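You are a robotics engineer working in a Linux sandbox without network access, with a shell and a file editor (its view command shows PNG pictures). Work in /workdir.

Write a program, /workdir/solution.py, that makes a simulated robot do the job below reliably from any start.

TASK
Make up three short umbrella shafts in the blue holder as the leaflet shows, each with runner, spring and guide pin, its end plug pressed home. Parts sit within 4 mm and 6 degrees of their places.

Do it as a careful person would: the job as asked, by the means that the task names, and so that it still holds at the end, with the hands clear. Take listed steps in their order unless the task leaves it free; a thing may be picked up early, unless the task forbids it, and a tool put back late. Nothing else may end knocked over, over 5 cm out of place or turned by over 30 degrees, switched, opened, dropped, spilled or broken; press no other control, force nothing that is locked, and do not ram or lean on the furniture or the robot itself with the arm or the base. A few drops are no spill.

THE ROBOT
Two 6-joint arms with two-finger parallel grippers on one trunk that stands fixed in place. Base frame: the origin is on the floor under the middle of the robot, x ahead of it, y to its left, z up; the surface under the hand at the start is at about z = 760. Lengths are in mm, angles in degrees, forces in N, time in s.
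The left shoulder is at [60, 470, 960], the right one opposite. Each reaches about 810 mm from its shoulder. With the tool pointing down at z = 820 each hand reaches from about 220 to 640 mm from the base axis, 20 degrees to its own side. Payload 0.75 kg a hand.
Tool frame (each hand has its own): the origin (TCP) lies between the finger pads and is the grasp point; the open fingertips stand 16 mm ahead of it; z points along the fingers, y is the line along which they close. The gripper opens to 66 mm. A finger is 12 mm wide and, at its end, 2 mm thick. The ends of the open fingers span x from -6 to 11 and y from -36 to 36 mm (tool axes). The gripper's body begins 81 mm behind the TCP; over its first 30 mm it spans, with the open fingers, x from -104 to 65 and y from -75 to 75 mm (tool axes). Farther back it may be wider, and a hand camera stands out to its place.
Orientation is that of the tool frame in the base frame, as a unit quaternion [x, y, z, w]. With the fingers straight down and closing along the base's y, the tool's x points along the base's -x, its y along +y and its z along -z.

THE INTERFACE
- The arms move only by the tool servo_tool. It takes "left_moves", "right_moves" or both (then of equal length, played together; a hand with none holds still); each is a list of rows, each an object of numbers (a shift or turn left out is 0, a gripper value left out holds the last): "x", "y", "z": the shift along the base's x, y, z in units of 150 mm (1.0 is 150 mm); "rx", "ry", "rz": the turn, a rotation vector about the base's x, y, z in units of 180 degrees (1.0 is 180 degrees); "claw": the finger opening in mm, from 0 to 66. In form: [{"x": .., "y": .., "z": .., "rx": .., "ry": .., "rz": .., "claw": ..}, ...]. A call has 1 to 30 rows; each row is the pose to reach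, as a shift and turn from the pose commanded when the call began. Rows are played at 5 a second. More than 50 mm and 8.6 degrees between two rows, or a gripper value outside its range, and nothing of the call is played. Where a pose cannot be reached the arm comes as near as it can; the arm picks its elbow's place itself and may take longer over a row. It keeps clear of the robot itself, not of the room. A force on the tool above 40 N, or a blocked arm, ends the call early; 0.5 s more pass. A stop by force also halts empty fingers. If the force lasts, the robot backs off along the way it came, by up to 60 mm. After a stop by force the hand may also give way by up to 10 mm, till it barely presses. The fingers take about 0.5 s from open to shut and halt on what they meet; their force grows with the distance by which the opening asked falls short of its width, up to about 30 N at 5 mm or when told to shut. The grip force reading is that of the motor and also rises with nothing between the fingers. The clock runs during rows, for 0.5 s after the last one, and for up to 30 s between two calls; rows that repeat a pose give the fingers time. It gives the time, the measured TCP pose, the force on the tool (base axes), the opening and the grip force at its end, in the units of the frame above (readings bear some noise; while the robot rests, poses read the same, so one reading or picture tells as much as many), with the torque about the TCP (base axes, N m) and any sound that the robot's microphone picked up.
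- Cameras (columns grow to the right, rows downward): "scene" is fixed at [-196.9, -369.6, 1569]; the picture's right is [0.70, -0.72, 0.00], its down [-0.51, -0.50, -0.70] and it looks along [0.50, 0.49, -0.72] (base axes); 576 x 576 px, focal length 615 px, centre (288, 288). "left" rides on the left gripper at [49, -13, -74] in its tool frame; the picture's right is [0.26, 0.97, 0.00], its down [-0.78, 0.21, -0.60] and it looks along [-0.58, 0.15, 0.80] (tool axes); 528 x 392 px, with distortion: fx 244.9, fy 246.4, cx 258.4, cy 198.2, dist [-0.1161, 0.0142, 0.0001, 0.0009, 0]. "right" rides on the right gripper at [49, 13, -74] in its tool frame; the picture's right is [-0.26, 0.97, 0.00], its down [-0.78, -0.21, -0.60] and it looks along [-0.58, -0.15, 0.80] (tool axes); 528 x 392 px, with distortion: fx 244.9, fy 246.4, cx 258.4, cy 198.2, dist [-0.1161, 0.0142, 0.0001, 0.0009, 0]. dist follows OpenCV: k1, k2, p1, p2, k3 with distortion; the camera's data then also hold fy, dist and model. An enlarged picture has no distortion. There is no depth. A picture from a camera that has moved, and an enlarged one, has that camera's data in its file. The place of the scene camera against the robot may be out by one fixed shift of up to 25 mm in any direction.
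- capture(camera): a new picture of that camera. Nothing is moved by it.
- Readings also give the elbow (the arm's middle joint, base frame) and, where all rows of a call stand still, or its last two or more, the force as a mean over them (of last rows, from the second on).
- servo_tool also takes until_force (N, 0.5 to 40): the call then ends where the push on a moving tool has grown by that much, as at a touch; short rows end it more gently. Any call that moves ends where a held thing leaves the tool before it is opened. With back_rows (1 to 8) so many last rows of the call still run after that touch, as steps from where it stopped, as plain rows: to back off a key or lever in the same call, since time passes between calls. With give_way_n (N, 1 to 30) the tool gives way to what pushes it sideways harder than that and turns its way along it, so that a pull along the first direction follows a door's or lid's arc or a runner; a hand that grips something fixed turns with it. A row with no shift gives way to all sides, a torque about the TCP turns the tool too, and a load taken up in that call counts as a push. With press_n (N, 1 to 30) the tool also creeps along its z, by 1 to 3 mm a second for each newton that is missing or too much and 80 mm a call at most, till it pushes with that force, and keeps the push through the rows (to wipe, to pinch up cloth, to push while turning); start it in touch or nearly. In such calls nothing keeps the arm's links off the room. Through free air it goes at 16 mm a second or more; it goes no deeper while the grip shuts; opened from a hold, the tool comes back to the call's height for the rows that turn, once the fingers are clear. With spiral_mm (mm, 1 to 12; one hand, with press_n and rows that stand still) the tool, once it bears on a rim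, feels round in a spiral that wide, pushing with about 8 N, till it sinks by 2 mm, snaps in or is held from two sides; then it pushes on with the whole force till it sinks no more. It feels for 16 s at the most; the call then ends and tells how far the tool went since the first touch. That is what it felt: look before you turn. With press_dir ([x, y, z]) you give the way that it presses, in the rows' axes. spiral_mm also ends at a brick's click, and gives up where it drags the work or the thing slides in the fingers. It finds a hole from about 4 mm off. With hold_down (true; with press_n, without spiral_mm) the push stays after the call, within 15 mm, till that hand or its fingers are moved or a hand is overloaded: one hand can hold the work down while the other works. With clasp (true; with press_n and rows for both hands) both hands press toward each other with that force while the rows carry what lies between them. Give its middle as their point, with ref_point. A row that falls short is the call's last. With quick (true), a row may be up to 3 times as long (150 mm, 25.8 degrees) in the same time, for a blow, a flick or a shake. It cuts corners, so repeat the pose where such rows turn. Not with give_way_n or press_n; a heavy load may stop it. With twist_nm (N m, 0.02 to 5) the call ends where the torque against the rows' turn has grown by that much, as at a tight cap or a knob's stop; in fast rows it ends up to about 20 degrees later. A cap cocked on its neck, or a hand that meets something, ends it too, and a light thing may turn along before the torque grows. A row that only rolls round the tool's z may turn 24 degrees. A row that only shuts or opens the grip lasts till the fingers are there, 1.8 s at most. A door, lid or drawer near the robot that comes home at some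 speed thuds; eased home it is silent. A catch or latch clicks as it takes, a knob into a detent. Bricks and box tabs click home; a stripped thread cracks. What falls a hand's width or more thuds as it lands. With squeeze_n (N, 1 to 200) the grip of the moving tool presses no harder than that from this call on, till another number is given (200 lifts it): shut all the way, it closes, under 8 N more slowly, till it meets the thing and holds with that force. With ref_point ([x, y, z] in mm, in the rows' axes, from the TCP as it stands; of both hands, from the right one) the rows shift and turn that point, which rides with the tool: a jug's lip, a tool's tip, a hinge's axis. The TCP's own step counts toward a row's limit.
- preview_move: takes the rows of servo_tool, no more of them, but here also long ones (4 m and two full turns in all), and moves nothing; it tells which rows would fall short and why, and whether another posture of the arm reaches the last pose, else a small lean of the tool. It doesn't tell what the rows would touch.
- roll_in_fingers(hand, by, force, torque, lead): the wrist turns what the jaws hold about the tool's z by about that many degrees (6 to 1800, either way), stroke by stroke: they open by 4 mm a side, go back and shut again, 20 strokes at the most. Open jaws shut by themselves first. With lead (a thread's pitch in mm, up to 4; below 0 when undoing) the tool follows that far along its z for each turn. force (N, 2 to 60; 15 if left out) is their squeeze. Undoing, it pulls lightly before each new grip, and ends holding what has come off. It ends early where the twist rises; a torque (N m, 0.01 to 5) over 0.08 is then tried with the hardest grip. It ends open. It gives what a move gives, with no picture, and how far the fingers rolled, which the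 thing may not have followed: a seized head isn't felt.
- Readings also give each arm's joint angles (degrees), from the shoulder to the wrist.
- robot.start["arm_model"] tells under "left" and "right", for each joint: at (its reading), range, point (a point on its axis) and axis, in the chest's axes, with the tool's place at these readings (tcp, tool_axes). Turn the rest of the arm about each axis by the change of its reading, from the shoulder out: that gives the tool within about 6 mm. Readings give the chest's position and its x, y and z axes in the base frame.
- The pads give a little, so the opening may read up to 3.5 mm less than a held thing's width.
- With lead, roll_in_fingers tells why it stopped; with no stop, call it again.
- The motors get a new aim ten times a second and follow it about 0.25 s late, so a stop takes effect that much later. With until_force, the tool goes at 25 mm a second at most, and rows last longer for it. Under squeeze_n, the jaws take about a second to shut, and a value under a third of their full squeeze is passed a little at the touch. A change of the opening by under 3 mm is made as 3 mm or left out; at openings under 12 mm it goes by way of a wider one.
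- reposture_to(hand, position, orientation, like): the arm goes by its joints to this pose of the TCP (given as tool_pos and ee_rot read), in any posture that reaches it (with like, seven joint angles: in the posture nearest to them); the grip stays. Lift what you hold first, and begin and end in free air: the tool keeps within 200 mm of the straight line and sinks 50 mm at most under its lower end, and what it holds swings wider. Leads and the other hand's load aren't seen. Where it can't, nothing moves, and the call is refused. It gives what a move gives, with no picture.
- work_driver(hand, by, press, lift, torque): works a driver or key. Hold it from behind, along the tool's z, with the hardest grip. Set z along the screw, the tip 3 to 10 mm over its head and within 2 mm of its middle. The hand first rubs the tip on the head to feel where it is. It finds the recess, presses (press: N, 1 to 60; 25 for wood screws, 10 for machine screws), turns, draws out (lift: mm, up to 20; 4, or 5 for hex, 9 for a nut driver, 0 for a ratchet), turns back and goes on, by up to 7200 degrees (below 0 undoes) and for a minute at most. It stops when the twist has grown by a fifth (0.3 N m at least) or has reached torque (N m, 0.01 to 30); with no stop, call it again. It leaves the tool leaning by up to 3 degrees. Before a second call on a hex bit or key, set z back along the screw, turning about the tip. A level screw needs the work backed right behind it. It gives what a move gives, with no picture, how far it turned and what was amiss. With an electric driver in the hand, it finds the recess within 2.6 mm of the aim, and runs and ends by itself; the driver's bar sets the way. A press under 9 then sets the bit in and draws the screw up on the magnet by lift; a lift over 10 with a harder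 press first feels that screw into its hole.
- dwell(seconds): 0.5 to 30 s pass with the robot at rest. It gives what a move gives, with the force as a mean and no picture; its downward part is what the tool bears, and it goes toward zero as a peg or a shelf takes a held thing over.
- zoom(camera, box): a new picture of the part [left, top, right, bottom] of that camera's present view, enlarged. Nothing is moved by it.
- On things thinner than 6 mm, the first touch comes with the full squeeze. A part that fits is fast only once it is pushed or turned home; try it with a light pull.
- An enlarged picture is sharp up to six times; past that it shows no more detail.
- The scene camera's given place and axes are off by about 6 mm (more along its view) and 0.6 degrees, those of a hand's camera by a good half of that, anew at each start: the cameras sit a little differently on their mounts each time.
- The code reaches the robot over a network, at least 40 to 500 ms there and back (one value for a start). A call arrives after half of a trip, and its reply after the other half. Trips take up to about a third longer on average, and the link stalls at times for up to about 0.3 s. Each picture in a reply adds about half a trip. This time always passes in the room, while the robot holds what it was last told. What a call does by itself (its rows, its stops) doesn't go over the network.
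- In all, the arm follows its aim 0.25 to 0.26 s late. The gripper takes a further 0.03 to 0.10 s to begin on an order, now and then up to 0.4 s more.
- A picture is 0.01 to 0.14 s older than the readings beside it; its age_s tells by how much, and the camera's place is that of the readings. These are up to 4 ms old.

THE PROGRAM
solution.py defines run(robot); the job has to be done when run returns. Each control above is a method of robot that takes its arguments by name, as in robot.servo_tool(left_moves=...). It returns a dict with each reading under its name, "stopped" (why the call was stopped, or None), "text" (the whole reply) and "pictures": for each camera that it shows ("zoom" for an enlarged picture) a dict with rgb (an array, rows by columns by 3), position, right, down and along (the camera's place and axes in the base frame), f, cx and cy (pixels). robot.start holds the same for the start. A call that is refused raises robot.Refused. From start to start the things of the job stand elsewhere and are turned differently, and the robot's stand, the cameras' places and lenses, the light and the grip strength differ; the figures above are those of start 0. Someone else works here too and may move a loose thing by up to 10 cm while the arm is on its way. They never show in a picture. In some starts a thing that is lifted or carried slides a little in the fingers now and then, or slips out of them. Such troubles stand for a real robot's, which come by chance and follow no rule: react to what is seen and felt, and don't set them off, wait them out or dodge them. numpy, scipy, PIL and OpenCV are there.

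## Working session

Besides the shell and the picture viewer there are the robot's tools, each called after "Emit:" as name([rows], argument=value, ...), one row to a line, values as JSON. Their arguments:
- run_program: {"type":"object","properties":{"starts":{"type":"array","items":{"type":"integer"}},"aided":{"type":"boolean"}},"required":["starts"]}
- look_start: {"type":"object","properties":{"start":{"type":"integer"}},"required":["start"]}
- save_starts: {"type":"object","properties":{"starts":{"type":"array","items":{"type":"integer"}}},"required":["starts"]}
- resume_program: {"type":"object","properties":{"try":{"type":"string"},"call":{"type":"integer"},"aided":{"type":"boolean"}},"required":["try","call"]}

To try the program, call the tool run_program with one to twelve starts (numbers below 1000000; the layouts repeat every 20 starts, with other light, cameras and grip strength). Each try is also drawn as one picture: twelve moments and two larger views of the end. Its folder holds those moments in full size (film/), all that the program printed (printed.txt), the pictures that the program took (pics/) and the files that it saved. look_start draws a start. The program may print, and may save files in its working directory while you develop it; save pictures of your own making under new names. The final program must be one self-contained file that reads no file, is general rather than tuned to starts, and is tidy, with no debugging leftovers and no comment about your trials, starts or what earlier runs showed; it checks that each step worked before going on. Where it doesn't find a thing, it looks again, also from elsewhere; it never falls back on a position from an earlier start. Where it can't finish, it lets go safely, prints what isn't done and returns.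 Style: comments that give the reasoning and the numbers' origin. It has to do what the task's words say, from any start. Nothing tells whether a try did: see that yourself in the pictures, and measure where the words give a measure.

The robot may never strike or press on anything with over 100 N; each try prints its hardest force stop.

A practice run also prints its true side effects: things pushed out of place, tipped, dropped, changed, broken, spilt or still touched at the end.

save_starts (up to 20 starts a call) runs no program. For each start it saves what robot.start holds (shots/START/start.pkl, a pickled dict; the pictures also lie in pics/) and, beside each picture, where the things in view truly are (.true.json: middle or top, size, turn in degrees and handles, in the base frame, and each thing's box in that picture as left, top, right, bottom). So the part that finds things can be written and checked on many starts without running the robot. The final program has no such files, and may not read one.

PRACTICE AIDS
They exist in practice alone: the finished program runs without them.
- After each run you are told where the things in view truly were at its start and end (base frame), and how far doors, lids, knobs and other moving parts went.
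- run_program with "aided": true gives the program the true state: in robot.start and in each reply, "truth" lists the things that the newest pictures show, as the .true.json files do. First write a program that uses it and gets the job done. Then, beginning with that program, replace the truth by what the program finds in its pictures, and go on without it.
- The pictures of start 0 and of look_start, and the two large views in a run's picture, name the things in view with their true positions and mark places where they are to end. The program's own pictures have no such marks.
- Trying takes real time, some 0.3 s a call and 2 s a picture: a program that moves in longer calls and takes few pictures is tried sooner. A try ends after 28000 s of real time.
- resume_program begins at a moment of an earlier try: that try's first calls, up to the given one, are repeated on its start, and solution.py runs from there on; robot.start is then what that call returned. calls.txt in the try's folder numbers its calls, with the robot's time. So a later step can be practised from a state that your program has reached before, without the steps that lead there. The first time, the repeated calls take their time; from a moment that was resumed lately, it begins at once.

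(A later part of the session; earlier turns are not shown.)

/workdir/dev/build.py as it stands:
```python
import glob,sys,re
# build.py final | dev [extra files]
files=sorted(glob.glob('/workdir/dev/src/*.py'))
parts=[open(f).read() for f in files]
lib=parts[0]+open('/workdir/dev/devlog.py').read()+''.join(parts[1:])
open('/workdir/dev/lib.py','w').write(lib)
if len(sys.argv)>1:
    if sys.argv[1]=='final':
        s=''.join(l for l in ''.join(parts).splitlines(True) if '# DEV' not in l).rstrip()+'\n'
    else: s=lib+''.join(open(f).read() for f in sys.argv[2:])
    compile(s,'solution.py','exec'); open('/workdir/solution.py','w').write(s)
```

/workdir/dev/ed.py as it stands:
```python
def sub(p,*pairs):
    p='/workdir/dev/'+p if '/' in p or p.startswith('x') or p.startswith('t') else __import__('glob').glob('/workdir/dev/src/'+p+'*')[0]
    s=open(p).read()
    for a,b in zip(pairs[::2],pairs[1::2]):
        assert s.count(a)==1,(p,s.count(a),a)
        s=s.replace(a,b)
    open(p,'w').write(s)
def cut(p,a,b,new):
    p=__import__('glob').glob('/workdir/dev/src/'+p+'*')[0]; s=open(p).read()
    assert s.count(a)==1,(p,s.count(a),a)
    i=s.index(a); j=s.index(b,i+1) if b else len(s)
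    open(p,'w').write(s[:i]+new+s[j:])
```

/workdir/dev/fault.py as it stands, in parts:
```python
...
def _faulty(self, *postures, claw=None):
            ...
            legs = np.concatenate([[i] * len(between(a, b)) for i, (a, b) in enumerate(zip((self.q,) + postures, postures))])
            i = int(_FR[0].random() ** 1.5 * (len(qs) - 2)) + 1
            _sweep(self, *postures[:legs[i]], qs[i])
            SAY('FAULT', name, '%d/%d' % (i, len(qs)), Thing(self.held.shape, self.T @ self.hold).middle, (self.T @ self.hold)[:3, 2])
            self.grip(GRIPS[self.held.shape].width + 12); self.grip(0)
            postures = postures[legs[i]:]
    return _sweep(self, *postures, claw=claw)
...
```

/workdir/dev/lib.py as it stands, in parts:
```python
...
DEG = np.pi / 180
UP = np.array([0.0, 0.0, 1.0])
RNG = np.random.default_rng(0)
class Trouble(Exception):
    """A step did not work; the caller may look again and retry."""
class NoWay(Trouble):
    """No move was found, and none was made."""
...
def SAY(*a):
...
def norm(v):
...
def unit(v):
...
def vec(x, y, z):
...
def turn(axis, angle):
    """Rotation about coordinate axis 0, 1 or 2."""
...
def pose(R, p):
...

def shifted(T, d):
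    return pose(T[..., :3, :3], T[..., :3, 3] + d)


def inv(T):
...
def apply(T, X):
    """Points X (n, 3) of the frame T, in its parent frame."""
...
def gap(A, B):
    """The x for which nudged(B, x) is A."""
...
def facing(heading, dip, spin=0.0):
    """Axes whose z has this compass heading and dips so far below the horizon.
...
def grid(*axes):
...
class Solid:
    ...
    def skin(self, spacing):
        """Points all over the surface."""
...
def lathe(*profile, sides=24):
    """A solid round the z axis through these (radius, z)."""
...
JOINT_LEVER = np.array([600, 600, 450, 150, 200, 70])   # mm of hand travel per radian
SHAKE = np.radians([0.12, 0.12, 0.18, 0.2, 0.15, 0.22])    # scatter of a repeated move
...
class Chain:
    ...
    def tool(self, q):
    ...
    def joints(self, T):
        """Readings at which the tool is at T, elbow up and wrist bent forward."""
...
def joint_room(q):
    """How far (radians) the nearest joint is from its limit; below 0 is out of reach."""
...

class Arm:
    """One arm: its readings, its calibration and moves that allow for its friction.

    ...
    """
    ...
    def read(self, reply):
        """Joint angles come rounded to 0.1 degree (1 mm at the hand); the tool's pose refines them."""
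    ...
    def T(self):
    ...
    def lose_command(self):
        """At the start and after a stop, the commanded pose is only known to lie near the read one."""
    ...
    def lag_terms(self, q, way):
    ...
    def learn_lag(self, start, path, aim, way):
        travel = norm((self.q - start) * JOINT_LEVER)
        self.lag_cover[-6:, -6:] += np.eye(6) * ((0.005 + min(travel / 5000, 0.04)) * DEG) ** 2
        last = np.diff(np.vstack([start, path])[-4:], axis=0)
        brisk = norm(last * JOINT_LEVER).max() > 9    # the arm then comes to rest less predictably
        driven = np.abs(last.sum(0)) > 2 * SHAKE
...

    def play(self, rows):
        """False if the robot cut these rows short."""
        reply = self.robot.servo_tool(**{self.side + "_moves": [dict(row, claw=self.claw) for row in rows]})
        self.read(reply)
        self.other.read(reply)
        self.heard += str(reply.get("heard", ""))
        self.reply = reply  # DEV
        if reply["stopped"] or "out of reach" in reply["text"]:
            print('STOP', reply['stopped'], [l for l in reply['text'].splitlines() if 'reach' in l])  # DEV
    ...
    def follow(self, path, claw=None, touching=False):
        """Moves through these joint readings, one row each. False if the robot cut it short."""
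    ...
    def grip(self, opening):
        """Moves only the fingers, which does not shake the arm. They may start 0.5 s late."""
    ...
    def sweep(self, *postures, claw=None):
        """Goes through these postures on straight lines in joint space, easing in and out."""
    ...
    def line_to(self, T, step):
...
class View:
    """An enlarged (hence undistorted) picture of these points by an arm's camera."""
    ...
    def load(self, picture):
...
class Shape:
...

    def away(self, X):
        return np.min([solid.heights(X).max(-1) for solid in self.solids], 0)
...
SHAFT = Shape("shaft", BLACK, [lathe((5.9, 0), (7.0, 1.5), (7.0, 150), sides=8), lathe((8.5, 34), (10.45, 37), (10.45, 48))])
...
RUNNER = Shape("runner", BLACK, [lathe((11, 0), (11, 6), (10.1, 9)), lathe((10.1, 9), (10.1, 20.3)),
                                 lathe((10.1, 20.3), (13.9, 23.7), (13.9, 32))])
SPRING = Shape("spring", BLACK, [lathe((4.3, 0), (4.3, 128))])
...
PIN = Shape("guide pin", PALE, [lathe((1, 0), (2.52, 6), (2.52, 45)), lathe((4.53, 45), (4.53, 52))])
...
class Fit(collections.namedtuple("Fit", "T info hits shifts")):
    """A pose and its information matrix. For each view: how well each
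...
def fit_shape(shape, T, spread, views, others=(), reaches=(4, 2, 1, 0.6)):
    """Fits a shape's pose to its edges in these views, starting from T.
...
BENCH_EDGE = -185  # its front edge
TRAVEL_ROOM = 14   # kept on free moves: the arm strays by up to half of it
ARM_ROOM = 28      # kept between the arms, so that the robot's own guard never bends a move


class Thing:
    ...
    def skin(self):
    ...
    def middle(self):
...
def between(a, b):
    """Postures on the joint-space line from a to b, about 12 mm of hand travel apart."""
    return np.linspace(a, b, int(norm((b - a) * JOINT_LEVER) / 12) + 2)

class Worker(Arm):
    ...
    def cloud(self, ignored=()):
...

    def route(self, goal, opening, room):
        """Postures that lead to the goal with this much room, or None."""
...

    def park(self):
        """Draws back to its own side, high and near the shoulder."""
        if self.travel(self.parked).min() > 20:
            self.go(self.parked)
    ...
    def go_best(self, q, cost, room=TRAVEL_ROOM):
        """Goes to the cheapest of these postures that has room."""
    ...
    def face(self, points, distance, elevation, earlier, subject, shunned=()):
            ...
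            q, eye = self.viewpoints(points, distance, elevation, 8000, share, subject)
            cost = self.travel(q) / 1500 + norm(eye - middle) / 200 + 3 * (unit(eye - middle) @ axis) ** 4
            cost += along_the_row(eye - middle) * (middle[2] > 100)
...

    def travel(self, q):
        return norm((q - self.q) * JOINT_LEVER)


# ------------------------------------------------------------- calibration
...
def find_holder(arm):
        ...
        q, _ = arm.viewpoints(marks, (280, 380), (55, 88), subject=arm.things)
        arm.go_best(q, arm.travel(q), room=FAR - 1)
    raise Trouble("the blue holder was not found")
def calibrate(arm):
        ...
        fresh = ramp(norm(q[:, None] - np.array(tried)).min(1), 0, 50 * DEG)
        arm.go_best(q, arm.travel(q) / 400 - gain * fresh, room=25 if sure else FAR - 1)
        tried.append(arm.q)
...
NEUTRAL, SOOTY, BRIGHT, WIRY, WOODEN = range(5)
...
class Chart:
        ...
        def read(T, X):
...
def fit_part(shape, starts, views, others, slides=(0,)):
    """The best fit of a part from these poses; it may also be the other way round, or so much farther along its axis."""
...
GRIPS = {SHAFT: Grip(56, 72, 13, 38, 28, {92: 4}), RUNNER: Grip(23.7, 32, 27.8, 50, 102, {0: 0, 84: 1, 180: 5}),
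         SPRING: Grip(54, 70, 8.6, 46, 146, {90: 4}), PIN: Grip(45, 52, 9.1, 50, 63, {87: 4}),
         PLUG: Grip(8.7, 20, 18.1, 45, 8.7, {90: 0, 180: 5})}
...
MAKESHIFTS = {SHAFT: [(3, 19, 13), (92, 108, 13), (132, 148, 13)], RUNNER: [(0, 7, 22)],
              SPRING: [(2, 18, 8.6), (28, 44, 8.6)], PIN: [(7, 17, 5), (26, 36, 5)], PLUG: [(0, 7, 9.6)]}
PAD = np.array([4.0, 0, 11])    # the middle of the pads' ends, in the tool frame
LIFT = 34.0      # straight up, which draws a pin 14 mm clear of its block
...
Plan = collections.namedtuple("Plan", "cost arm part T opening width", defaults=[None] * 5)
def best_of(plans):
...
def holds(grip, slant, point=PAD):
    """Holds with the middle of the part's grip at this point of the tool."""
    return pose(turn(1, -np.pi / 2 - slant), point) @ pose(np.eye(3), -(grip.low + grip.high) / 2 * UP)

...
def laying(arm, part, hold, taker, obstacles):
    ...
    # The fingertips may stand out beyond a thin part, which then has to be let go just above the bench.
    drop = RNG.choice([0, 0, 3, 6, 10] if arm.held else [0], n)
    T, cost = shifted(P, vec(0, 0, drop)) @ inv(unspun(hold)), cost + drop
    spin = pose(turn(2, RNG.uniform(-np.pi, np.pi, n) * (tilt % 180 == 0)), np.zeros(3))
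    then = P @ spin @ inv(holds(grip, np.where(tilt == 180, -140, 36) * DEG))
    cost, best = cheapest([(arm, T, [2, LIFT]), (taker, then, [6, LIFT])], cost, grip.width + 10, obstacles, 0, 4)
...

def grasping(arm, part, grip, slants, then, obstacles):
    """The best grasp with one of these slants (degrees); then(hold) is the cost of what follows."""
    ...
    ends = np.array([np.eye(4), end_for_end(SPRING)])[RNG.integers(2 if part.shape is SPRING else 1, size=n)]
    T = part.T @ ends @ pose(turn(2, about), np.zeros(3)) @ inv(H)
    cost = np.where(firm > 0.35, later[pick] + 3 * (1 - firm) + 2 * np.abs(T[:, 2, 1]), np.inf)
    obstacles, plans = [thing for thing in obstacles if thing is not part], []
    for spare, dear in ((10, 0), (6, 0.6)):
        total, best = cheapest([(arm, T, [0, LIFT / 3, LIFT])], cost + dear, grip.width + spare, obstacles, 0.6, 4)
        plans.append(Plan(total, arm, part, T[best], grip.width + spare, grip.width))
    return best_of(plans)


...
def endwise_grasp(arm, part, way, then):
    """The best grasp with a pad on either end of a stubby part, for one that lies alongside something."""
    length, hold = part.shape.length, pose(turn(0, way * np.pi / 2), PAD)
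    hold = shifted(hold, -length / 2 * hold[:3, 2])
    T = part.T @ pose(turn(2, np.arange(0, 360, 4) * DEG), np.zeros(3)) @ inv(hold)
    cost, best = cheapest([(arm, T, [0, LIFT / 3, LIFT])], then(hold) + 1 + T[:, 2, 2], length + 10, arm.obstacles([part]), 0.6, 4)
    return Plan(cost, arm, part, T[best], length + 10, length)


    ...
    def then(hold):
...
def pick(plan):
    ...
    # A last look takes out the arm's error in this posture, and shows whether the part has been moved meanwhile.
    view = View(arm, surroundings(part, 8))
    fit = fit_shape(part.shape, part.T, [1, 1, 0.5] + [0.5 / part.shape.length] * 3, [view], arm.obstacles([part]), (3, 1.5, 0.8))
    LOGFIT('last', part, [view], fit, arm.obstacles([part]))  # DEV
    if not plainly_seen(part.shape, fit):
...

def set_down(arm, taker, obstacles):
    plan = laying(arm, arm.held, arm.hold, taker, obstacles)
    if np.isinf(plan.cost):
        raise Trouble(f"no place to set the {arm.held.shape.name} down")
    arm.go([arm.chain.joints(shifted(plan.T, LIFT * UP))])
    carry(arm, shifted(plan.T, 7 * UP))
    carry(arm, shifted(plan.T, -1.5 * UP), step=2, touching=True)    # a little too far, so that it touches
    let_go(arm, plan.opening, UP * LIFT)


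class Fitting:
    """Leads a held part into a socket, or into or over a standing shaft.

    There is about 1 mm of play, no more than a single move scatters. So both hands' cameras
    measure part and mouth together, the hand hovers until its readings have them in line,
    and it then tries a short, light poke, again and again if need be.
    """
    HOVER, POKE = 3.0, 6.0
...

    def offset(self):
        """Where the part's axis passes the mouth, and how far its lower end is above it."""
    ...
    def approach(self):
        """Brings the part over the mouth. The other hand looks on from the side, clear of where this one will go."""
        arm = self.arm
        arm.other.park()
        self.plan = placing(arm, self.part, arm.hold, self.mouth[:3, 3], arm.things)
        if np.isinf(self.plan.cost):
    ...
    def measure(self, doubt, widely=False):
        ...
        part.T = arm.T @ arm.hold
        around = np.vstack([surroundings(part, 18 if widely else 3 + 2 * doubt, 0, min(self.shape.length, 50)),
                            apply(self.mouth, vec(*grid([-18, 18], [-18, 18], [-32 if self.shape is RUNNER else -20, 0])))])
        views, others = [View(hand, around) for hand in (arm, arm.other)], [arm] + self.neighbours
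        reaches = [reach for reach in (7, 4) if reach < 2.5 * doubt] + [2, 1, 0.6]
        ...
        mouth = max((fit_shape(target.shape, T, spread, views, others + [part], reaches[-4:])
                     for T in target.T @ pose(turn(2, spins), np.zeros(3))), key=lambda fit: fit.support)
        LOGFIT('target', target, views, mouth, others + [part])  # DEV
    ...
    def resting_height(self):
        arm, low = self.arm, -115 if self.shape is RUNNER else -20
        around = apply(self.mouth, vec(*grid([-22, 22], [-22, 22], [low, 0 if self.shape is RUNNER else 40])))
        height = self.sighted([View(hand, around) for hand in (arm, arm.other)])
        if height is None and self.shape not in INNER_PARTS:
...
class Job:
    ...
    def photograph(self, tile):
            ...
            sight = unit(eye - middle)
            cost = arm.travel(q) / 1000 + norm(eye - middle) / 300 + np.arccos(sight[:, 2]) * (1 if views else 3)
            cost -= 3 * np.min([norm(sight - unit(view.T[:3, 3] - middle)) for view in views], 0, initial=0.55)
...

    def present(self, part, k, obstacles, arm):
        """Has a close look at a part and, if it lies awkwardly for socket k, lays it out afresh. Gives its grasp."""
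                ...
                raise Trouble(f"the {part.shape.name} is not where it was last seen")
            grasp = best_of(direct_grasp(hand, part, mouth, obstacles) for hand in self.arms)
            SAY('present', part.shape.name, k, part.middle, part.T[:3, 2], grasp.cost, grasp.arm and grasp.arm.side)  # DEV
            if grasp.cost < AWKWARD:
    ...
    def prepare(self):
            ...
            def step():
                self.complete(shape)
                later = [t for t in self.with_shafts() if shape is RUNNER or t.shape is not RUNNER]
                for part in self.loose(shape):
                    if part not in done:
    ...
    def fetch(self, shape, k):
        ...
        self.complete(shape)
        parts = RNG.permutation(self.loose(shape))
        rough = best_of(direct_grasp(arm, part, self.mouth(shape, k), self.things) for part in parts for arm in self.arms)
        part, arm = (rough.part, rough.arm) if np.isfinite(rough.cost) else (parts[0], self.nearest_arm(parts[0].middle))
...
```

```bash
cd /workdir/dev; cat > t28.py <<'E'
from t27 import *
seed=int(sys.argv[1]); rng=np.random.default_rng(seed)
for r in ['20_32','21_37','22_44','19_21'][seed%2::2]:
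    e=states(load(r))[0]
    for shape in (PIN,SPRING):
      for rep in range(6):
        job=stage(e,shape); part,g,n=scatter(job,shape,rng,rep%2); G=GRIPS[shape]
        gs=[G]+[G._replace(low=l,high=h,width=w) for l,h,w in MAKESHIFTS[shape]]
        out=[]
        for sl in ([-20,0,20,40,55,160,180,-147,-140],list(range(-60,61,10))+list(range(120,241,10))):
            out.append([round(float(min(grasping(a,part,x,sl,lambda h:0,job.things).cost for a in job.arms)),1) for x in gs])
        print(r,shape.name,part.middle.round(),part.T[:3,2].round(1),'gap %.0f'%g,n,*out,flush=True)
      if r in('20_32','21_37'):
        for x in gs: print(shape.name,x,[(s,round(float(min(laying(a,part,holds(x,s*DEG,vec(4,0,13)),job.arms[1],job.things).cost for a in job.arms)),1)) for s in (-147,-140,-50,-20,0,20,40,55,160,180)])
E
(timeout 560 python3 t28.py 0 6 > /tmp/mc0.txt 2>&1 & sleep 5; timeout 555 python3 t28.py 1 6 > /tmp/mc1.txt 2>&1; wait); cat /tmp/mc0.txt /tmp/mc1.txt | sed 's/  */ /g' | sort -k2,3 | grep -v "^19_21\|^22_44 spring" | cut -c1-260
```

```text
spring Grip(low=2, high=18, width=8.6, slant=46, depth=146, rests={90: 4}) [(-147, inf), (-140, inf), (-50, inf), (-20, 6.5), (0, 6.3), (20, 7.6), (40, inf), (55, inf), (160, 7.7), (180, 6.4)]
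spring Grip(low=2, high=18, width=8.6, slant=46, depth=146, rests={90: 4}) [(-147, inf), (-140, inf), (-50, inf), (-20, inf), (0, 8.4), (20, 8.5), (40, inf), (55, inf), (160, 7.1), (180, 7.5)]
spring Grip(low=28, high=44, width=8.6, slant=46, depth=146, rests={90: 4}) [(-147, inf), (-140, inf), (-50, inf), (-20, 7.4), (0, 6.6), (20, 6.8), (40, inf), (55, inf), (160, 6.5), (180, 7.2)]
spring Grip(low=28, high=44, width=8.6, slant=46, depth=146, rests={90: 4}) [(-147, inf), (-140, inf), (-50, inf), (-20, inf), (0, inf), (20, 7.8), (40, inf), (55, inf), (160, 7.7), (180, 8.2)]
spring Grip(low=54, high=70, width=8.6, slant=46, depth=146, rests={90: 4}) [(-147, inf), (-140, inf), (-50, inf), (-20, 7.1), (0, 6.2), (20, 6.8), (40, inf), (55, inf), (160, 6.4), (180, 6.9)]
spring Grip(low=54, high=70, width=8.6, slant=46, depth=146, rests={90: 4}) [(-147, inf), (-140, inf), (-50, inf), (-20, inf), (0, 6.3), (20, 7.6), (40, inf), (55, inf), (160, 7.1), (180, 8.0)]
20_32 guide pin [ -29. -323. 4.] [1. 0. 0.1] gap 19 block [2.1, 4.2, 3.3] [2.0, inf, 3.3]
20_32 guide pin [ 14. -125. 4.] [0.9 0.4 0.1] gap 9 holder [inf, inf, inf] [inf, inf, inf]
20_32 guide pin [ 18. -358. 4.] [ 0.3 -0.9 0.1] gap 30 keep-out [1.9, 4.1, 3.1] [2.1, inf, 3.3]
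20_32 guide pin [ 32. -116. 4.] [-0. -1. 0.1] gap 4 holder [3.7, inf, inf] [2.5, inf, inf]
20_32 guide pin [ 39. -182. 4.] [0.3 1. 0.1] gap 9 keep-out [inf, inf, inf] [inf, inf, inf]
20_32 guide pin [-46. -52. 4.] [ 0.4 -0.9 0.1] gap 6 holder [inf, inf, inf] [inf, inf, inf]
21_37 guide pin [ -26. -241. 4.] [-0.1 1. 0.1] gap 11 rest [1.9, 4.1, 3.1] [2.1, inf, 3.2]
21_37 guide pin [ -32. -142. 4.] [0.1 1. 0.1] gap 6 rest [3.3, inf, 3.5] [4.5, inf, 3.8]
21_37 guide pin [ -47. -144. 4.] [ 0.7 -0.7 0.1] gap 5 rest [inf, inf, inf] [inf, inf, inf]
21_37 guide pin [ 15. -133. 4.] [ 0.9 -0.5 0.1] gap 4 block [inf, inf, inf] [inf, inf, inf]
21_37 guide pin [ 43. -210. 4.] [-0.3 0.9 0.1] gap 4 block [inf, inf, inf] [inf, inf, inf]
21_37 guide pin [-32. -93. 4.] [ 0.4 -0.9 0.1] gap 2 holder [4.3, inf, inf] [inf, inf, inf]
22_44 guide pin [ -13. -250. 4.] [-0.7 0.7 0.1] gap 1 block [2.9, inf, inf] [2.7, inf, inf]
22_44 guide pin [ -31. -284. 4.] [-1. -0.1 0.1] gap 19 rest [1.9, inf, 3.0] [1.9, inf, 3.0]
22_44 guide pin [ -85. -105. 4.] [-0.8 0.5 0.1] gap 23 end plug [1.8, inf, 3.0] [1.9, inf, 3.1]
22_44 guide pin [ 37. -143. 4.] [ 0.6 -0.8 0.1] gap 4 keep-out [inf, inf, inf] [inf, inf, inf]
22_44 guide pin [ 41. -270. 4.] [0.5 0.9 0.1] gap 3 keep-out [inf, inf, inf] [inf, inf, inf]
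22_44 guide pin [ 42. -157. 4.] [-0.3 1. 0.1] gap 10 keep-out [inf, inf, inf] [inf, inf, inf]
guide pin Grip(low=26, high=36, width=5, slant=50, depth=63, rests={87: 4}) [(-147, inf), (-140, inf), (-50, inf), (-20, 5.4), (0, 4.7), (20, 5.4), (40, inf), (55, inf), (160, 5.2), (180, 4.7)]
guide pin Grip(low=26, high=36, width=5, slant=50, depth=63, rests={87: 4}) [(-147, inf), (-140, inf), (-50, inf), (-20, 6.7), (0, 5.4), (20, 5.9), (40, inf), (55, inf), (160, 5.6), (180, 5.5)]
guide pin Grip(low=45, high=52, width=9.1, slant=50, depth=63, rests={87: 4}) [(-147, 6.1), (-140, 5.9), (-50, 7.8), (-20, 4.9), (0, 4.4), (20, 4.7), (40, 5.7), (55, inf), (160, 4.6), (180, 4.4)]
guide pin Grip(low=45, high=52, width=9.1, slant=50, depth=63, rests={87: 4}) [(-147, 7.7), (-140, 8.1), (-50, 7.4), (-20, 6.8), (0, 4.9), (20, 5.2), (40, 6.2), (55, inf), (160, 5.0), (180, 5.1)]
guide pin Grip(low=7, high=17, width=5, slant=50, depth=63, rests={87: 4}) [(-147, inf), (-140, inf), (-50, inf), (-20, inf), (0, 5.1), (20, inf), (40, inf), (55, inf), (160, 6.1), (180, 5.1)]
guide pin Grip(low=7, high=17, width=5, slant=50, depth=63, rests={87: 4}) [(-147, inf), (-140, inf), (-50, inf), (-20, inf), (0, 6.6), (20, inf), (40, inf), (55, inf), (160, 6.6), (180, 6.7)]
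20_32 spring [ -5. -124. 4.] [ 1. -0.2 0. ] gap 1 keep-out [inf, inf, inf] [inf, inf, inf]
20_32 spring [ -54. -107. 4.] [ 0.9 -0.5 0. ] gap 8 rest [inf, 4.1, 3.2] [inf, 4.2, 3.3]
20_32 spring [ -87. -273. 4.] [-1. -0.2 0. ] gap 2 block [3.3, 3.8, 3.6] [3.6, 3.6, 3.6]
20_32 spring [ 41. -89. 4.] [-0. -1. 0.] gap 10 holder [inf, inf, inf] [inf, inf, inf]
21_37 spring [ -30. -130. 4.] [1. 0.3 0. ] gap 5 holder [3.1, 3.4, inf] [3.1, 3.9, inf]
21_37 spring [ -66. -310. 4.] [0.8 0.6 0. ] gap 12 rest [3.3, 3.2, 3.3] [3.4, 3.3, 3.3]
20_32 spring [-109. -292. 4.] [0.9 0.5 0. ] gap 6 spring [3.5, 3.6, 3.5] [3.5, 3.5, 3.6]
21_37 spring [-119. -131. 4.] [1. 0.3 0. ] gap 11 rest [3.1, 3.2, 3.2] [3.3, 3.5, 3.2]
20_32 spring [-161. -229. 4.] [-0.1 -1. 0. ] gap 7 rest [3.8, 4.0, 3.4] [3.8, 3.9, 3.4]
21_37 spring [-163. -185. 4.] [-0.4 -0.9 0. ] gap 1 rest [inf, 3.4, inf] [4.5, 3.1, inf]
21_37 spring [-166. -153. 4.] [0.4 0.9 0. ] gap 13 rest [inf, 3.1, 3.3] [inf, 3.2, 3.6]
21_37 spring [-38. -73. 4.] [-0. 1. 0.] gap 7 holder [inf, 3.5, inf] [inf, 4.3, inf]
```

```bash
cd /workdir/dev; python3 - <<'E'
from ed import *
cut('40','    def route(self, goal','    def park(self)','''    def room_test(self, goal, opening, room):
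        """A test of whether the move between two postures, on the way to the goal, keeps this much room."""
        clouds, ends = (self.cloud(), self.other.skin(self.other.q)), np.array([self.q, goal])
        at_ends = self.room(ends, *clouds, opening) - 1
        at_ends[1, 1] = ARM_ROOM

        def free(a, b):
            q = between(a, b)
            # Close to a cramped end there cannot be more room than that end has.
            need = np.min(at_ends + 0.1 * travel(q[:, None], ends)[..., None], 1).clip(max=[room, ARM_ROOM])
            return (joint_room(b) > min(joint_room(ends).min(), 0) - DEG
                    and all(np.all(self.room(q[some], *clouds, opening) >= need[some])
                            for some in (slice(1, None, 5), slice(1, None))))    # a quick test first

        return free

    def plain_way(self, goal, free):
        """Postures that lead to the goal, straight or by a simple detour, or None."""
        ends = np.array([self.q, goal])
        if free(*ends):
            return [goal]
        # Both ends raised and drawn back, toward the shoulder or along the fingers; or one posture in between.
        T = self.chain.tool(ends)
        inward = unit((self.chain.base[:3, 3] - T[:, :3, 3]) * [1, 1, 0])
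        ways = [self.chain.joints(shifted(T, back + UP * np.maximum(z - T[:, 2, 3:], 0)))
                for z in (60, 120, 180, 240, 300)
                for back in (0, 60 * inward, 120 * inward, -50 * T[:, :3, 2], -110 * T[:, :3, 2])]
        middle = self.chain.tool(ends[0] + (goal - ends[0]) * RNG.uniform(0.1, 0.9, (80, 6)))
        ways += list(self.chain.joints(shifted(middle, RNG.normal([-40, 0, 70], 70, (80, 3))))[:, None])
        for way in sorted((np.vstack([self.q, way, goal]) for way in ways), key=lambda w: travel(w[1:], w[:-1]).sum()):
            if all(free(a, b) for a, b in zip(way, way[1:])):
                return list(way[1:])
        return None

    def winding_way(self, goal, free):
        """Grows a tree of short, free moves from either end until the two can be joined; None if they cannot."""
        def nearest(tree, q):
            return tree[travel(np.array([branch[-1] for branch in tree]), q).argmin()]

        trees = [[self.q]], [[goal]]    # a branch is its postures from the root on
        for own in (0, 1) * 600:
            lure = trees[own][0][0] + RNG.normal(0, RNG.uniform(20, 200), 6) / JOINT_LEVER
            branch = nearest(trees[own], lure)
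            q = branch[-1] + (lure - branch[-1]) * min(50 / travel(lure, branch[-1]), 1)
            if free(branch[-1], q):
                trees[own].append(branch + [q])
                opposite = nearest(trees[1 - own], q)
                if free(q, opposite[-1]):
                    return (branch + [q] + opposite[::-1])[::-1 if own else 1][1:]
        return None

    def go(self, goals, claw=None):
        """Goes to the first of these postures that it finds a way to; only if it must, by a narrow or winding way."""
        plain = itertools.product([self.plain_way], (TRAVEL_ROOM, NARROW_ROOM), goals[:6])
        for find, room, goal in [*plain, (self.winding_way, NARROW_ROOM, goals[0])]:
            if way := find(goal, self.room_test(goal, claw, room)):
                if room < TRAVEL_ROOM: SAY('  narrow', find.__name__, len(way))  # DEV
                if not self.sweep(*way, claw=claw):
                    raise Trouble(f"the {self.side} arm was stopped on its way")
                return
        raise NoWay(f"no free way for the {self.side} arm")

''')
sub('40','''TRAVEL_ROOM = 14   # kept on free moves: the arm strays by up to half of it
''','''TRAVEL_ROOM = 14   # kept on free moves: the arm strays by up to half of it
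NARROW_ROOM = 8.5  # kept where there is no more
''','''np.linspace(a, b, int(norm((b - a) * JOINT_LEVER) / 12) + 2)''','''np.linspace(a, b, int(travel(a, b) / 12) + 2)''',
'''if self.travel(self.parked).min() > 20''','''if travel(self.q, self.parked).min() > 20''',
'''cost = self.travel(q) / 1500''','''cost = travel(self.q, q) / 1500''',
'''
    def travel(self, q):
        return norm((q - self.q) * JOINT_LEVER)
''','')
sub('45','arm.go_best(q, arm.travel(q), room','arm.go_best(q, travel(arm.q, q), room','arm.travel(q) / 400','travel(arm.q, q) / 400')
sub('70','arm.travel(q) / 1000','travel(arm.q, q) / 1000')
sub('20','''class Arm:''','''def travel(a, b):
    """Roughly how far the hand goes between two postures."""
    return norm((b - a) * JOINT_LEVER)


class Arm:''','''        travel = norm((self.q - start) * JOINT_LEVER)
''','','''min(travel / 5000, 0.04)''','''min(travel(start, self.q) / 5000, 0.04)''','''norm(last * JOINT_LEVER).max() > 9''','''travel(0, last).max() > 9''')
cut('60','def set_down(','class Fitting','''def set_down(arm, taker, obstacles):
    """Lays the held part out for the taker. If no place can be reached, it goes straight down as far as there is room."""
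    for _ in range(4):
        plan = laying(arm, arm.held, arm.hold, taker, obstacles)
        if np.isfinite(plan.cost):
            with contextlib.suppress(NoWay):
                arm.go([arm.chain.joints(shifted(plan.T, LIFT * UP))])
                carry(arm, shifted(plan.T, 7 * UP))
                carry(arm, shifted(plan.T, -1.5 * UP), step=2, touching=True)    # a little too far, so that it touches
                return let_go(arm, plan.opening, UP * LIFT)
    way, top = arm.line_to(shifted(arm.T, -UP * arm.T[2, 3]), 3), arm.T
    free = (arm.room(way, arm.cloud(), arm.other.skin(arm.other.q)).min(1) > 0) & (joint_room(way) > -6 * DEG)
    arm.follow([arm.q, *way[:free.argmin()]], touching=True)
    let_go(arm, plan.opening, gap(top, arm.T)[:3])


''')
sub('55','''RNG.choice([0, 0, 3, 6, 10] if arm.held else [0], n)''','''RNG.choice([0, 0, 3, 6, 10] if arm.held else [0, 0, 3], n)''')
sub('70','''        parts = RNG.permutation(self.loose(shape))
''','''        parts = list(RNG.permutation(self.loose(shape)))
        if shape is SHAFT:    # one that has fallen off its rest is best reached while few others stand in the way
            parts = [part for part in parts if part.middle[2] < 15] or parts
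''')
E
cat > t29.py <<'E'
from off import *
L=load('22_44'); job=restore(states(L)[-1]); a=job.arms[0]
part=job.loose(SHAFT)[0]; m=[e for e in L if e['kind']=='move' and e['call']==291][0]
a.q=m['q']; a.hold=m['hold']; a.held=part; a.opening=12; a.other.q=a.other.parked[0]
for _ in range(4):
    plan=laying(a,part,a.hold,a,job.things); print(plan.cost, plan.T[:3,3])
    if np.isinf(plan.cost): continue
    g=a.chain.joints(shifted(plan.T,LIFT*UP)); f=a.room_test(g,None,NARROW_ROOM)
    t=time.time(); w=a.plain_way(g,f); print('plain',w and len(w),time.time()-t)
    t=time.time(); w=a.winding_way(g,f); print('wind',w and len(w),time.time()-t)
    if w: print([a.chain.tool(q)[:3,3].round().tolist() for q in w], np.allclose(w[-1],g))
g=a.parked[0]; f=a.room_test(g,None,NARROW_ROOM); t=time.time(); w=a.winding_way(g,f); print('park',a.plain_way(g,f),w and len(w),time.time()-t)
arm=a
way, top = arm.line_to(shifted(arm.T, -UP * arm.T[2, 3]), 3), arm.T
print(arm.room(way, arm.cloud(), arm.other.skin(arm.other.q)).min(1), np.degrees(joint_room(way)))
E
python3 t29.py
```

```text
8.66933428627773 [-86.26 -21.99  19.9 ]
plain None 0.27707505226135254
wind 14 1.6094226837158203
[[113.0, 51.0, 86.0], [94.0, 5.0, 118.0], [89.0, 10.0, 151.0], [111.0, -1.0, 188.0], [103.0, -19.0, 203.0], [-27.0, -152.0, 237.0], [-60.0, -155.0, 180.0], [-55.0, -130.0, 125.0], [-98.0, -112.0, 88.0], [-142.0, -74.0, 58.0], [-167.0, -37.0, 50.0], [-121.0, -35.0, 60.0], [-101.0, -14.0, 53.0], [-86.0, -22.0, 54.0]] True
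inf [-114.5  -123.85   22.9 ]
inf [-104.75   54.9    19.9 ]
inf [-114.05  -18.18   29.9 ]
park None 9 1.4331998825073242
[ -1.36  -1.45  -1.54  -0.35   0.01  -1.34  -1.43  -1.52  -0.93  -0.    -2.85  -5.71  -8.56 -11.41 -14.26 -17.11 -19.97] [3.33 3.46 3.58 3.68 3.78 3.87 3.96 4.03 4.09 4.15 4.2  4.24 4.27 4.03 3.75 3.47 3.19]
```

```bash
cd /workdir/dev; python3 - <<'E'
from ed import *
sub('60','''        plan = laying(arm, arm.held, arm.hold, taker, obstacles)
''','''        plan = best_of(laying(arm, arm.held, arm.hold, taker, obstacles) for _ in range(4))
''','''    free = (arm.room(way, arm.cloud(), arm.other.skin(arm.other.q)).min(1) > 0) & (joint_room(way) > -6 * DEG)
''','''    room = arm.room(way, arm.cloud(), arm.other.skin(arm.other.q)).min(1)
    free = (room > min(room[0] - 1, 0)) & (joint_room(way) > -6 * DEG)
''')
E
awk 'length>120 && !/# DEV/ {print FILENAME": "FNR": "$0}' src/*.py
```

```text
src/20_arm.py: 183:             self.read(self.robot.servo_tool(**{self.side + "_moves": [{"claw": self.claw}] * 4}))    # a stop halts the fingers too
src/20_arm.py: 194:         for aim in driven + [driven[-1]] * 2 + [path[-1] + self.lag_terms(path[-1], np.zeros(6)) @ self.lag]:    # arrive, slacken
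src/20_arm.py: 196:             count = int(max(norm(step[:3]) / 46, norm(step[3:]) / (8 * DEG))) + 1    # a row may be 50 mm and 8.6 degrees
src/20_arm.py: 248:         cost = np.sum((steps @ J.T - off) ** 2 + dear * steps ** 2 + choices * (0.1 + SHAKE ** 2 * np.sum(J ** 2, 0)), 1)
src/33_parts.py: 16: SHAFT = Shape("shaft", BLACK, [lathe((5.9, 0), (7.0, 1.5), (7.0, 150), sides=8), lathe((8.5, 34), (10.45, 37), (10.45, 48))])
src/35_fit.py: 123:     return Fit(T, (info + prior)[:6, :6], np.split(strength * (np.abs(miss) < 2 * noise), np.cumsum(counts)[:-1]), shifts)
src/40_plan.py: 224:         """Brings the camera before a row of points: square to it, and a quarter turn round it from the earlier cameras."""
src/50_chart.py: 44:                 total[level] += cv2.warpPerspective(doubts, H, self.SIZE[:2], flags=cv2.INTER_LINEAR | cv2.WARP_INVERSE_MAP)
src/50_chart.py: 51:         wide = cv2.morphologyEx(np.ascontiguousarray(np.abs(self.filled[NEUTRAL]) > 0.4, np.uint8), cv2.MORPH_OPEN, disc)
src/50_chart.py: 57:         low, high = (np.clip(c, 0, self.SIZE).astype(int) for c in (corners.min(0) - margin, corners.max(0) + margin + 1))
src/50_chart.py: 81:         T = (pose(turn(2, yaw) @ turn(1, RNG.choice(tilts or [0], n) * DEG), self.LOW + RNG.choice(cells, n) * self.CELL)
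src/50_chart.py: 117:     """The best fit of a part from these poses; it may also be the other way round, or so much farther along its axis."""
src/55_grasp.py: 90:     P = pose(turn(2, RNG.uniform(-np.pi, np.pi, n)) @ turn(1, tilt * DEG), RNG.uniform([-145, -150, 0], [-70, 150, 0], (n, 3)))
src/55_grasp.py: 94:     free = np.min([thing.away(axis).min(1) for thing in obstacles] + [axis[..., 0].min(1) - BENCH_EDGE], 0) - grip.width / 2
src/55_grasp.py: 148:     cost, best = cheapest([(arm, T, [0, LIFT / 3, LIFT])], then(hold) + 1 + T[:, 2, 2], length + 10, arm.obstacles([part]), 0.6, 4)
src/60_handle.py: 22:     fits = [fit_part(part.shape, starts, views, others, slides)] + [fit_part(part.shape, [T], views, others) for T in more_starts]
src/60_handle.py: 43:     ways = pose(facing(*np.radians([[0, 45, 90, 135, 0], [0, 0, 0, 0, 90]])), part.middle) @ pose(np.eye(3), -part.shape.length / 2 * UP)
src/60_handle.py: 58:     fit = fit_shape(part.shape, part.T, [1, 1, 0.5] + [0.5 / part.shape.length] * 3, [view], arm.obstacles([part]), (3, 1.5, 0.8))
src/60_handle.py: 105:     """Lays the held part out for the taker. If no place can be reached, it goes straight down as far as there is room."""
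src/60_handle.py: 194:                             apply(self.mouth, vec(*grid([-18, 18], [-18, 18], [-32 if self.shape is RUNNER else -20, 0])))])
src/60_handle.py: 287:             if self.snapped or not pushed or arm.force[2] > 30 or self.height < -14:    # the last if it slides in the fingers
src/70_job.py: 160:                         if all(direct_grasp(arm, part, self.mouth(shape, 1), later).cost > AWKWARD for arm in self.arms):
src/70_job.py: 178:         rough = best_of(direct_grasp(arm, part, self.mouth(shape, k), self.things) for part in parts for arm in self.arms)
src/70_job.py: 179:         part, arm = (rough.part, rough.arm) if np.isfinite(rough.cost) else (parts[0], self.nearest_arm(parts[0].middle))
src/70_job.py: 192:             print(f"The {shape.name} that was lost over shaft {k + 1} is nowhere on the bench, so it is taken to be inside.")
```

```bash
cd /workdir/dev; python3 - <<'E'
from ed import *
sub('10','''def shifted(T, d):''','''def spun(angle):
    return pose(turn(2, angle), np.zeros(3))


def shifted(T, d):''')
sub('20','''        reply = self.robot.servo_tool(**{self.side + "_moves": [dict(row, claw=self.claw) for row in rows]})
        self.read(reply)
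        self.other.read(reply)
        self.heard += str(reply.get("heard", ""))
        self.reply = reply  # DEV
''','''        reply = self.send(rows)
''','''    def play(self, rows):
''','''    def send(self, rows):
        reply = self.robot.servo_tool(**{self.side + "_moves": [dict(row, claw=self.claw) for row in rows]})
        self.read(reply)
        self.other.read(reply)
        self.heard += str(reply.get("heard", ""))
        self.reply = reply  # DEV
        return reply

    def play(self, rows):
''','''            self.read(self.robot.servo_tool(**{self.side + "_moves": [{"claw": self.claw}] * 4}))    # a stop halts the fingers too
''','''            self.send([{}] * 4)    # a stop halts the fingers too
''','''        for aim in driven + [driven[-1]] * 2 + [path[-1] + self.lag_terms(path[-1], np.zeros(6)) @ self.lag]:    # arrive, slacken
            step = gap(*self.nominal.tool(np.array([aim, aims[-1]])))
            count = int(max(norm(step[:3]) / 46, norm(step[3:]) / (8 * DEG))) + 1    # a row may be 50 mm and 8.6 degrees
''','''        slack = path[-1] + self.lag_terms(path[-1], np.zeros(6)) @ self.lag
        for aim in driven + [driven[-1]] * 2 + [slack]:    # two rows more to arrive, as the arm follows 0.25 s late
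            step = gap(*self.nominal.tool(np.array([aim, aims[-1]])))
            count = int(max(norm(step[:3]) / 46, norm(step[3:]) / (8 * DEG))) + 1    # rows may be 50 mm, 8.6 degrees
''','''        cost = np.sum((steps @ J.T - off) ** 2 + dear * steps ** 2 + choices * (0.1 + SHAKE ** 2 * np.sum(J ** 2, 0)), 1)
''','''        shaking = choices * (0.1 + SHAKE ** 2 * np.sum(J ** 2, 0))
        cost = np.sum((steps @ J.T - off) ** 2 + dear * steps ** 2 + shaking, 1)
''')
sub('32','''    def away(self, X):''','''    def centred(self, R, middle):
        """The pose with these axes that has the shape's middle at this point."""
        return pose(R, middle - R[..., 2] * self.length / 2)

    def away(self, X):''')
sub('33','''(7.0, 150), sides=8), lathe((8.5''','''(7.0, 150), sides=8),
                               lathe((8.5''')
sub('35','''    return Fit(T, (info + prior)[:6, :6], np.split(strength * (np.abs(miss) < 2 * noise), np.cumsum(counts)[:-1]), shifts)
''','''    hits = np.split(strength * (np.abs(miss) < 2 * noise), np.cumsum(counts)[:-1])
    return Fit(T, (info + prior)[:6, :6], hits, shifts)
''')
sub('40','''points: square to it, and a quarter turn round it from the earlier cameras."""''','''points: square to it, and a quarter turn round it from earlier ones."""''')
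sub('50','''self.SIZE[:2], flags=cv2.INTER_LINEAR | cv2.WARP_INVERSE_MAP)''','''self.SIZE[:2],
                                                    flags=cv2.INTER_LINEAR | cv2.WARP_INVERSE_MAP)''',
'''        wide = cv2.morphologyEx(np.ascontiguousarray(np.abs(self.filled[NEUTRAL]) > 0.4, np.uint8), cv2.MORPH_OPEN, disc)
        self.filled[:, wide > 0] = -1
''','''        neutral = np.ascontiguousarray(np.abs(self.filled[NEUTRAL]) > 0.4, np.uint8)
        self.filled[:, cv2.morphologyEx(neutral, cv2.MORPH_OPEN, disc) > 0] = -1
''','''(np.clip(c, 0, self.SIZE).astype(int) for c in (corners.min(0) - margin, corners.max(0) + margin + 1))''','''np.clip([corners.min(0) - margin, corners.max(0) + margin + 1], 0, self.SIZE).astype(int)''',
'''        T = (pose(turn(2, yaw) @ turn(1, RNG.choice(tilts or [0], n) * DEG), self.LOW + RNG.choice(cells, n) * self.CELL)
             @ pose(np.eye(3), middle - RNG.choice(inside, n)))
''','''        R = turn(2, yaw) @ turn(1, RNG.choice(tilts or [0], n) * DEG)
        T = pose(R, self.LOW + RNG.choice(cells, n) * self.CELL) @ pose(np.eye(3), middle - RNG.choice(inside, n))
''','''it may also be the other way round, or so much farther along its axis."""''','''it may also be the other way round, or slid along its axis."""''')
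sub('55','''    P = pose(turn(2, RNG.uniform(-np.pi, np.pi, n)) @ turn(1, tilt * DEG), RNG.uniform([-145, -150, 0], [-70, 150, 0], (n, 3)))
    P = P @ pose(np.eye(3), -shape.length / 2 * UP)
''','''    places = RNG.uniform([-145, -150, 0], [-70, 150, 0], (n, 3))    # before the holder, where both arms reach
    P = shape.centred(turn(2, RNG.uniform(-np.pi, np.pi, n)) @ turn(1, tilt * DEG), places)
''','''    free = np.min([thing.away(axis).min(1) for thing in obstacles] + [axis[..., 0].min(1) - BENCH_EDGE], 0) - grip.width / 2
''','''    free = np.min([thing.away(axis) for thing in obstacles] + [axis[..., 0] - BENCH_EDGE], (0, 2)) - grip.width / 2
''','''    spin = pose(turn(2, RNG.uniform(-np.pi, np.pi, n) * (tilt % 180 == 0)), np.zeros(3))
''','''    spin = spun(RNG.uniform(-np.pi, np.pi, n) * (tilt % 180 == 0))
''','''ends @ pose(turn(2, about), np.zeros(3)) @ inv(H)''','''ends @ spun(about) @ inv(H)''',
'''    length, hold = part.shape.length, pose(turn(0, way * np.pi / 2), PAD)
    hold = shifted(hold, -length / 2 * hold[:3, 2])
    T = part.T @ pose(turn(2, np.arange(0, 360, 4) * DEG), np.zeros(3)) @ inv(hold)
    cost, best = cheapest([(arm, T, [0, LIFT / 3, LIFT])], then(hold) + 1 + T[:, 2, 2], length + 10, arm.obstacles([part]), 0.6, 4)
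    return Plan(cost, arm, part, T[best], length + 10, length)
''','''    hold = part.shape.centred(turn(0, way * np.pi / 2), PAD)
    T = part.T @ spun(np.arange(0, 360, 4) * DEG) @ inv(hold)
    return best_pick(arm, part, T, then(hold) + 1 + T[:, 2, 2], part.shape.length, arm.things)
''','''    obstacles, plans = [thing for thing in obstacles if thing is not part], []
    for spare, dear in ((10, 0), (6, 0.6)):
        total, best = cheapest([(arm, T, [0, LIFT / 3, LIFT])], cost + dear, grip.width + spare, obstacles, 0.6, 4)
        plans.append(Plan(total, arm, part, T[best], grip.width + spare, grip.width))
    return best_of(plans)
''','''    return best_pick(arm, part, T, cost, grip.width, obstacles)
''','''def grasping(arm''','''def best_pick(arm, part, T, cost, width, obstacles):
    """The best of these tool poses at which to close on a part so wide; in a tight spot the fingers open less."""
    obstacles, plans = [thing for thing in obstacles if thing is not part], []
    for spare, dear in ((10, 0), (6, 0.6)):
        total, best = cheapest([(arm, T, [0, LIFT / 3, LIFT])], cost + dear, width + spare, obstacles, 0.6, 4)
        plans.append(Plan(total, arm, part, T[best], width + spare, width))
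    return best_of(plans)


def grasping(arm''')
sub('60','''    fits = [fit_part(part.shape, starts, views, others, slides)] + [fit_part(part.shape, [T], views, others) for T in more_starts]
    return max([fit] + fits, key''','''    fits = [fit, fit_part(part.shape, starts, views, others, slides)]
    fits += [fit_part(part.shape, [T], views, others) for T in more_starts]
    return max(fits, key''',
'''pose(facing(*np.radians([[0, 45, 90, 135, 0], [0, 0, 0, 0, 90]])), part.middle) @ pose(np.eye(3), -part.shape.length / 2 * UP)''','''part.shape.centred(facing(*np.radians([[0, 45, 90, 135, 0], [0, 0, 0, 0, 90]])), part.middle)''',
'''    view = View(arm, surroundings(part, 8))
    fit = fit_shape(part.shape, part.T, [1, 1, 0.5] + [0.5 / part.shape.length] * 3, [view], arm.obstacles([part]), (3, 1.5, 0.8))
''','''    view, spread = View(arm, surroundings(part, 8)), [1, 1, 0.5] + [0.5 / part.shape.length] * 3
    fit = fit_shape(part.shape, part.T, spread, [view], arm.obstacles([part]), (3, 1.5, 0.8))
''','''If no place can be reached, it goes straight down as far as there is room."""''','''If no place can be reached, it goes straight down while there is room."""''',
'''        around = np.vstack([surroundings(part, 18 if widely else 3 + 2 * doubt, 0, min(self.shape.length, 50)),
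                            apply(self.mouth, vec(*grid([-18, 18], [-18, 18], [-32 if self.shape is RUNNER else -20, 0])))])
''','''        around = np.vstack([surroundings(part, 18 if widely else 3 + 2 * doubt, 0, min(self.shape.length, 50)),
                            self.round_mouth(18, -32 if self.shape is RUNNER else -20, 0)])
''','''    def offset(self):''','''    def round_mouth(self, reach, low, high):
        return apply(self.mouth, vec(*grid([-reach, reach], [-reach, reach], [low, high])))

    def offset(self):''',
'''        arm, low = self.arm, -115 if self.shape is RUNNER else -20
        around = apply(self.mouth, vec(*grid([-22, 22], [-22, 22], [low, 0 if self.shape is RUNNER else 40])))
''','''        arm = self.arm
        around = self.round_mouth(22, -115, 0) if self.shape is RUNNER else self.round_mouth(22, -20, 40)
''','''target.T @ pose(turn(2, spins), np.zeros(3)))''','''target.T @ spun(spins))''',
'''            if self.snapped or not pushed or arm.force[2] > 30 or self.height < -14:    # the last if it slides in the fingers
''','''            slides = self.height < -14    # between the pads, as home is at -8.7
            if self.snapped or slides or not pushed or arm.force[2] > 30:
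''')
sub('70','''                later = [t for t in self.with_shafts() if shape is RUNNER or t.shape is not RUNNER]
''','''                later = [thing for thing in self.with_shafts() if shape is RUNNER or thing.shape is not RUNNER]
''','''                        if all(direct_grasp(arm, part, self.mouth(shape, 1), later).cost > AWKWARD for arm in self.arms):
''','''                        if self.handiest([part], 1, later).cost > AWKWARD:
''','''        rough = best_of(direct_grasp(arm, part, self.mouth(shape, k), self.things) for part in parts for arm in self.arms)
        part, arm = (rough.part, rough.arm) if np.isfinite(rough.cost) else (parts[0], self.nearest_arm(parts[0].middle))
        grasp = self.present(part, k, self.things, arm)
''','''        rough = self.handiest(parts, k, self.things)
        if np.isinf(rough.cost):
            rough = Plan(np.inf, self.nearest_arm(parts[0].middle), parts[0])
        grasp = self.present(rough.part, k, self.things, rough.arm)
''','''            grasp = best_of(direct_grasp(hand, part, mouth, obstacles) for hand in self.arms)
''','''            grasp = self.handiest([part], k, obstacles)
''','''    def present(self''','''    def handiest(self, parts, k, obstacles):
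        """The best grasp of one of these parts with which it can be led straight to socket k."""
        return best_of(direct_grasp(arm, part, self.mouth(part.shape, k), obstacles)
                       for part in parts for arm in self.arms)

    def present(self''',
'''print(f"The {shape.name} that was lost over shaft {k + 1} is nowhere on the bench, so it is taken to be inside.")''','''print(f"The {shape.name} lost over shaft {k + 1} is nowhere on the bench, so it is taken to be inside.")''')
sub('55','''    return pose(turn(1, -np.pi / 2 - slant), point) @ pose(np.eye(3), -(grip.low + grip.high) / 2 * UP)''','''    R = turn(1, -np.pi / 2 - slant)
    return pose(R, point - R[..., 2] * (grip.low + grip.high) / 2)''')
E
awk 'length>120 && !/# DEV/ {print FILENAME": "FNR": "$0}' src/*.py; python3 t24.py | tail -14
python3 - <<'E'
import re
s=open('/workdir/dev/fault.py').read()
s=s.replace("_FR[0].random() ** 1.5 * (len(qs) - 2)","_FR[0].random() ** 3 * 0.5 * (len(qs) - 2)").replace("* 10))","* 10) + 1)")
s=s.replace("self.grip(0)\n","self.grip(0); self.lose_command()\n            raise Trouble('injected stop')\n")
open('/workdir/dev/fault.py','w').write(s)
E
cat fault.py | sed -n 10,20p; python3 build.py dev fault.py
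```

```text
runner [ 0.  0. 56.] [1. 0. 0.]
[-133.97   36.5    18.77] 0 [1.7, 1.9]
[-133.97   36.5    18.77] 1 [1.8, 1.9]
[-133.97   36.5    18.77] 2 [1.8, 2.0]
   shift [2.6, 7.3]
[-71.9   14.42   9.14] 0 [2.3, 2.1]
[-71.9   14.42   9.14] 1 [2.3, 2.2]
[-71.9   14.42   9.14] 2 [2.3, 2.2]
   shift [1.4, 1.5]
[-95.84  80.35   9.54] 0 [inf, inf]
[-95.84  80.35   9.54] 1 [inf, inf]
[-95.84  80.35   9.54] 2 [inf, inf]
   shift [3.3, 5.3]
0.0 0.0
            qs = np.vstack([between(a, b) for a, b in zip((self.q,) + postures, postures)])
            legs = np.concatenate([[i] * len(between(a, b)) for i, (a, b) in enumerate(zip((self.q,) + postures, postures))])
            i = int(_FR[0].random() ** 3 * 0.5 * (len(qs) - 2)) + 1
            _sweep(self, *postures[:legs[i]], qs[i])
            SAY('FAULT', name, '%d/%d' % (i, len(qs)), Thing(self.held.shape, self.T @ self.hold).middle, (self.T @ self.hold)[:3, 2])
            self.grip(GRIPS[self.held.shape].width + 12); self.grip(0); self.lose_command()
            raise Trouble('injected stop')
            postures = postures[legs[i]:]
    return _sweep(self, *postures, claw=claw)
Arm.sweep = _faulty
_approach = Fitting.approach
```

```bash
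cd /workdir/dev; sed -i 's/; self.lose_command()//' fault.py; python3 build.py dev fault.py
```

```text
(no output)
```

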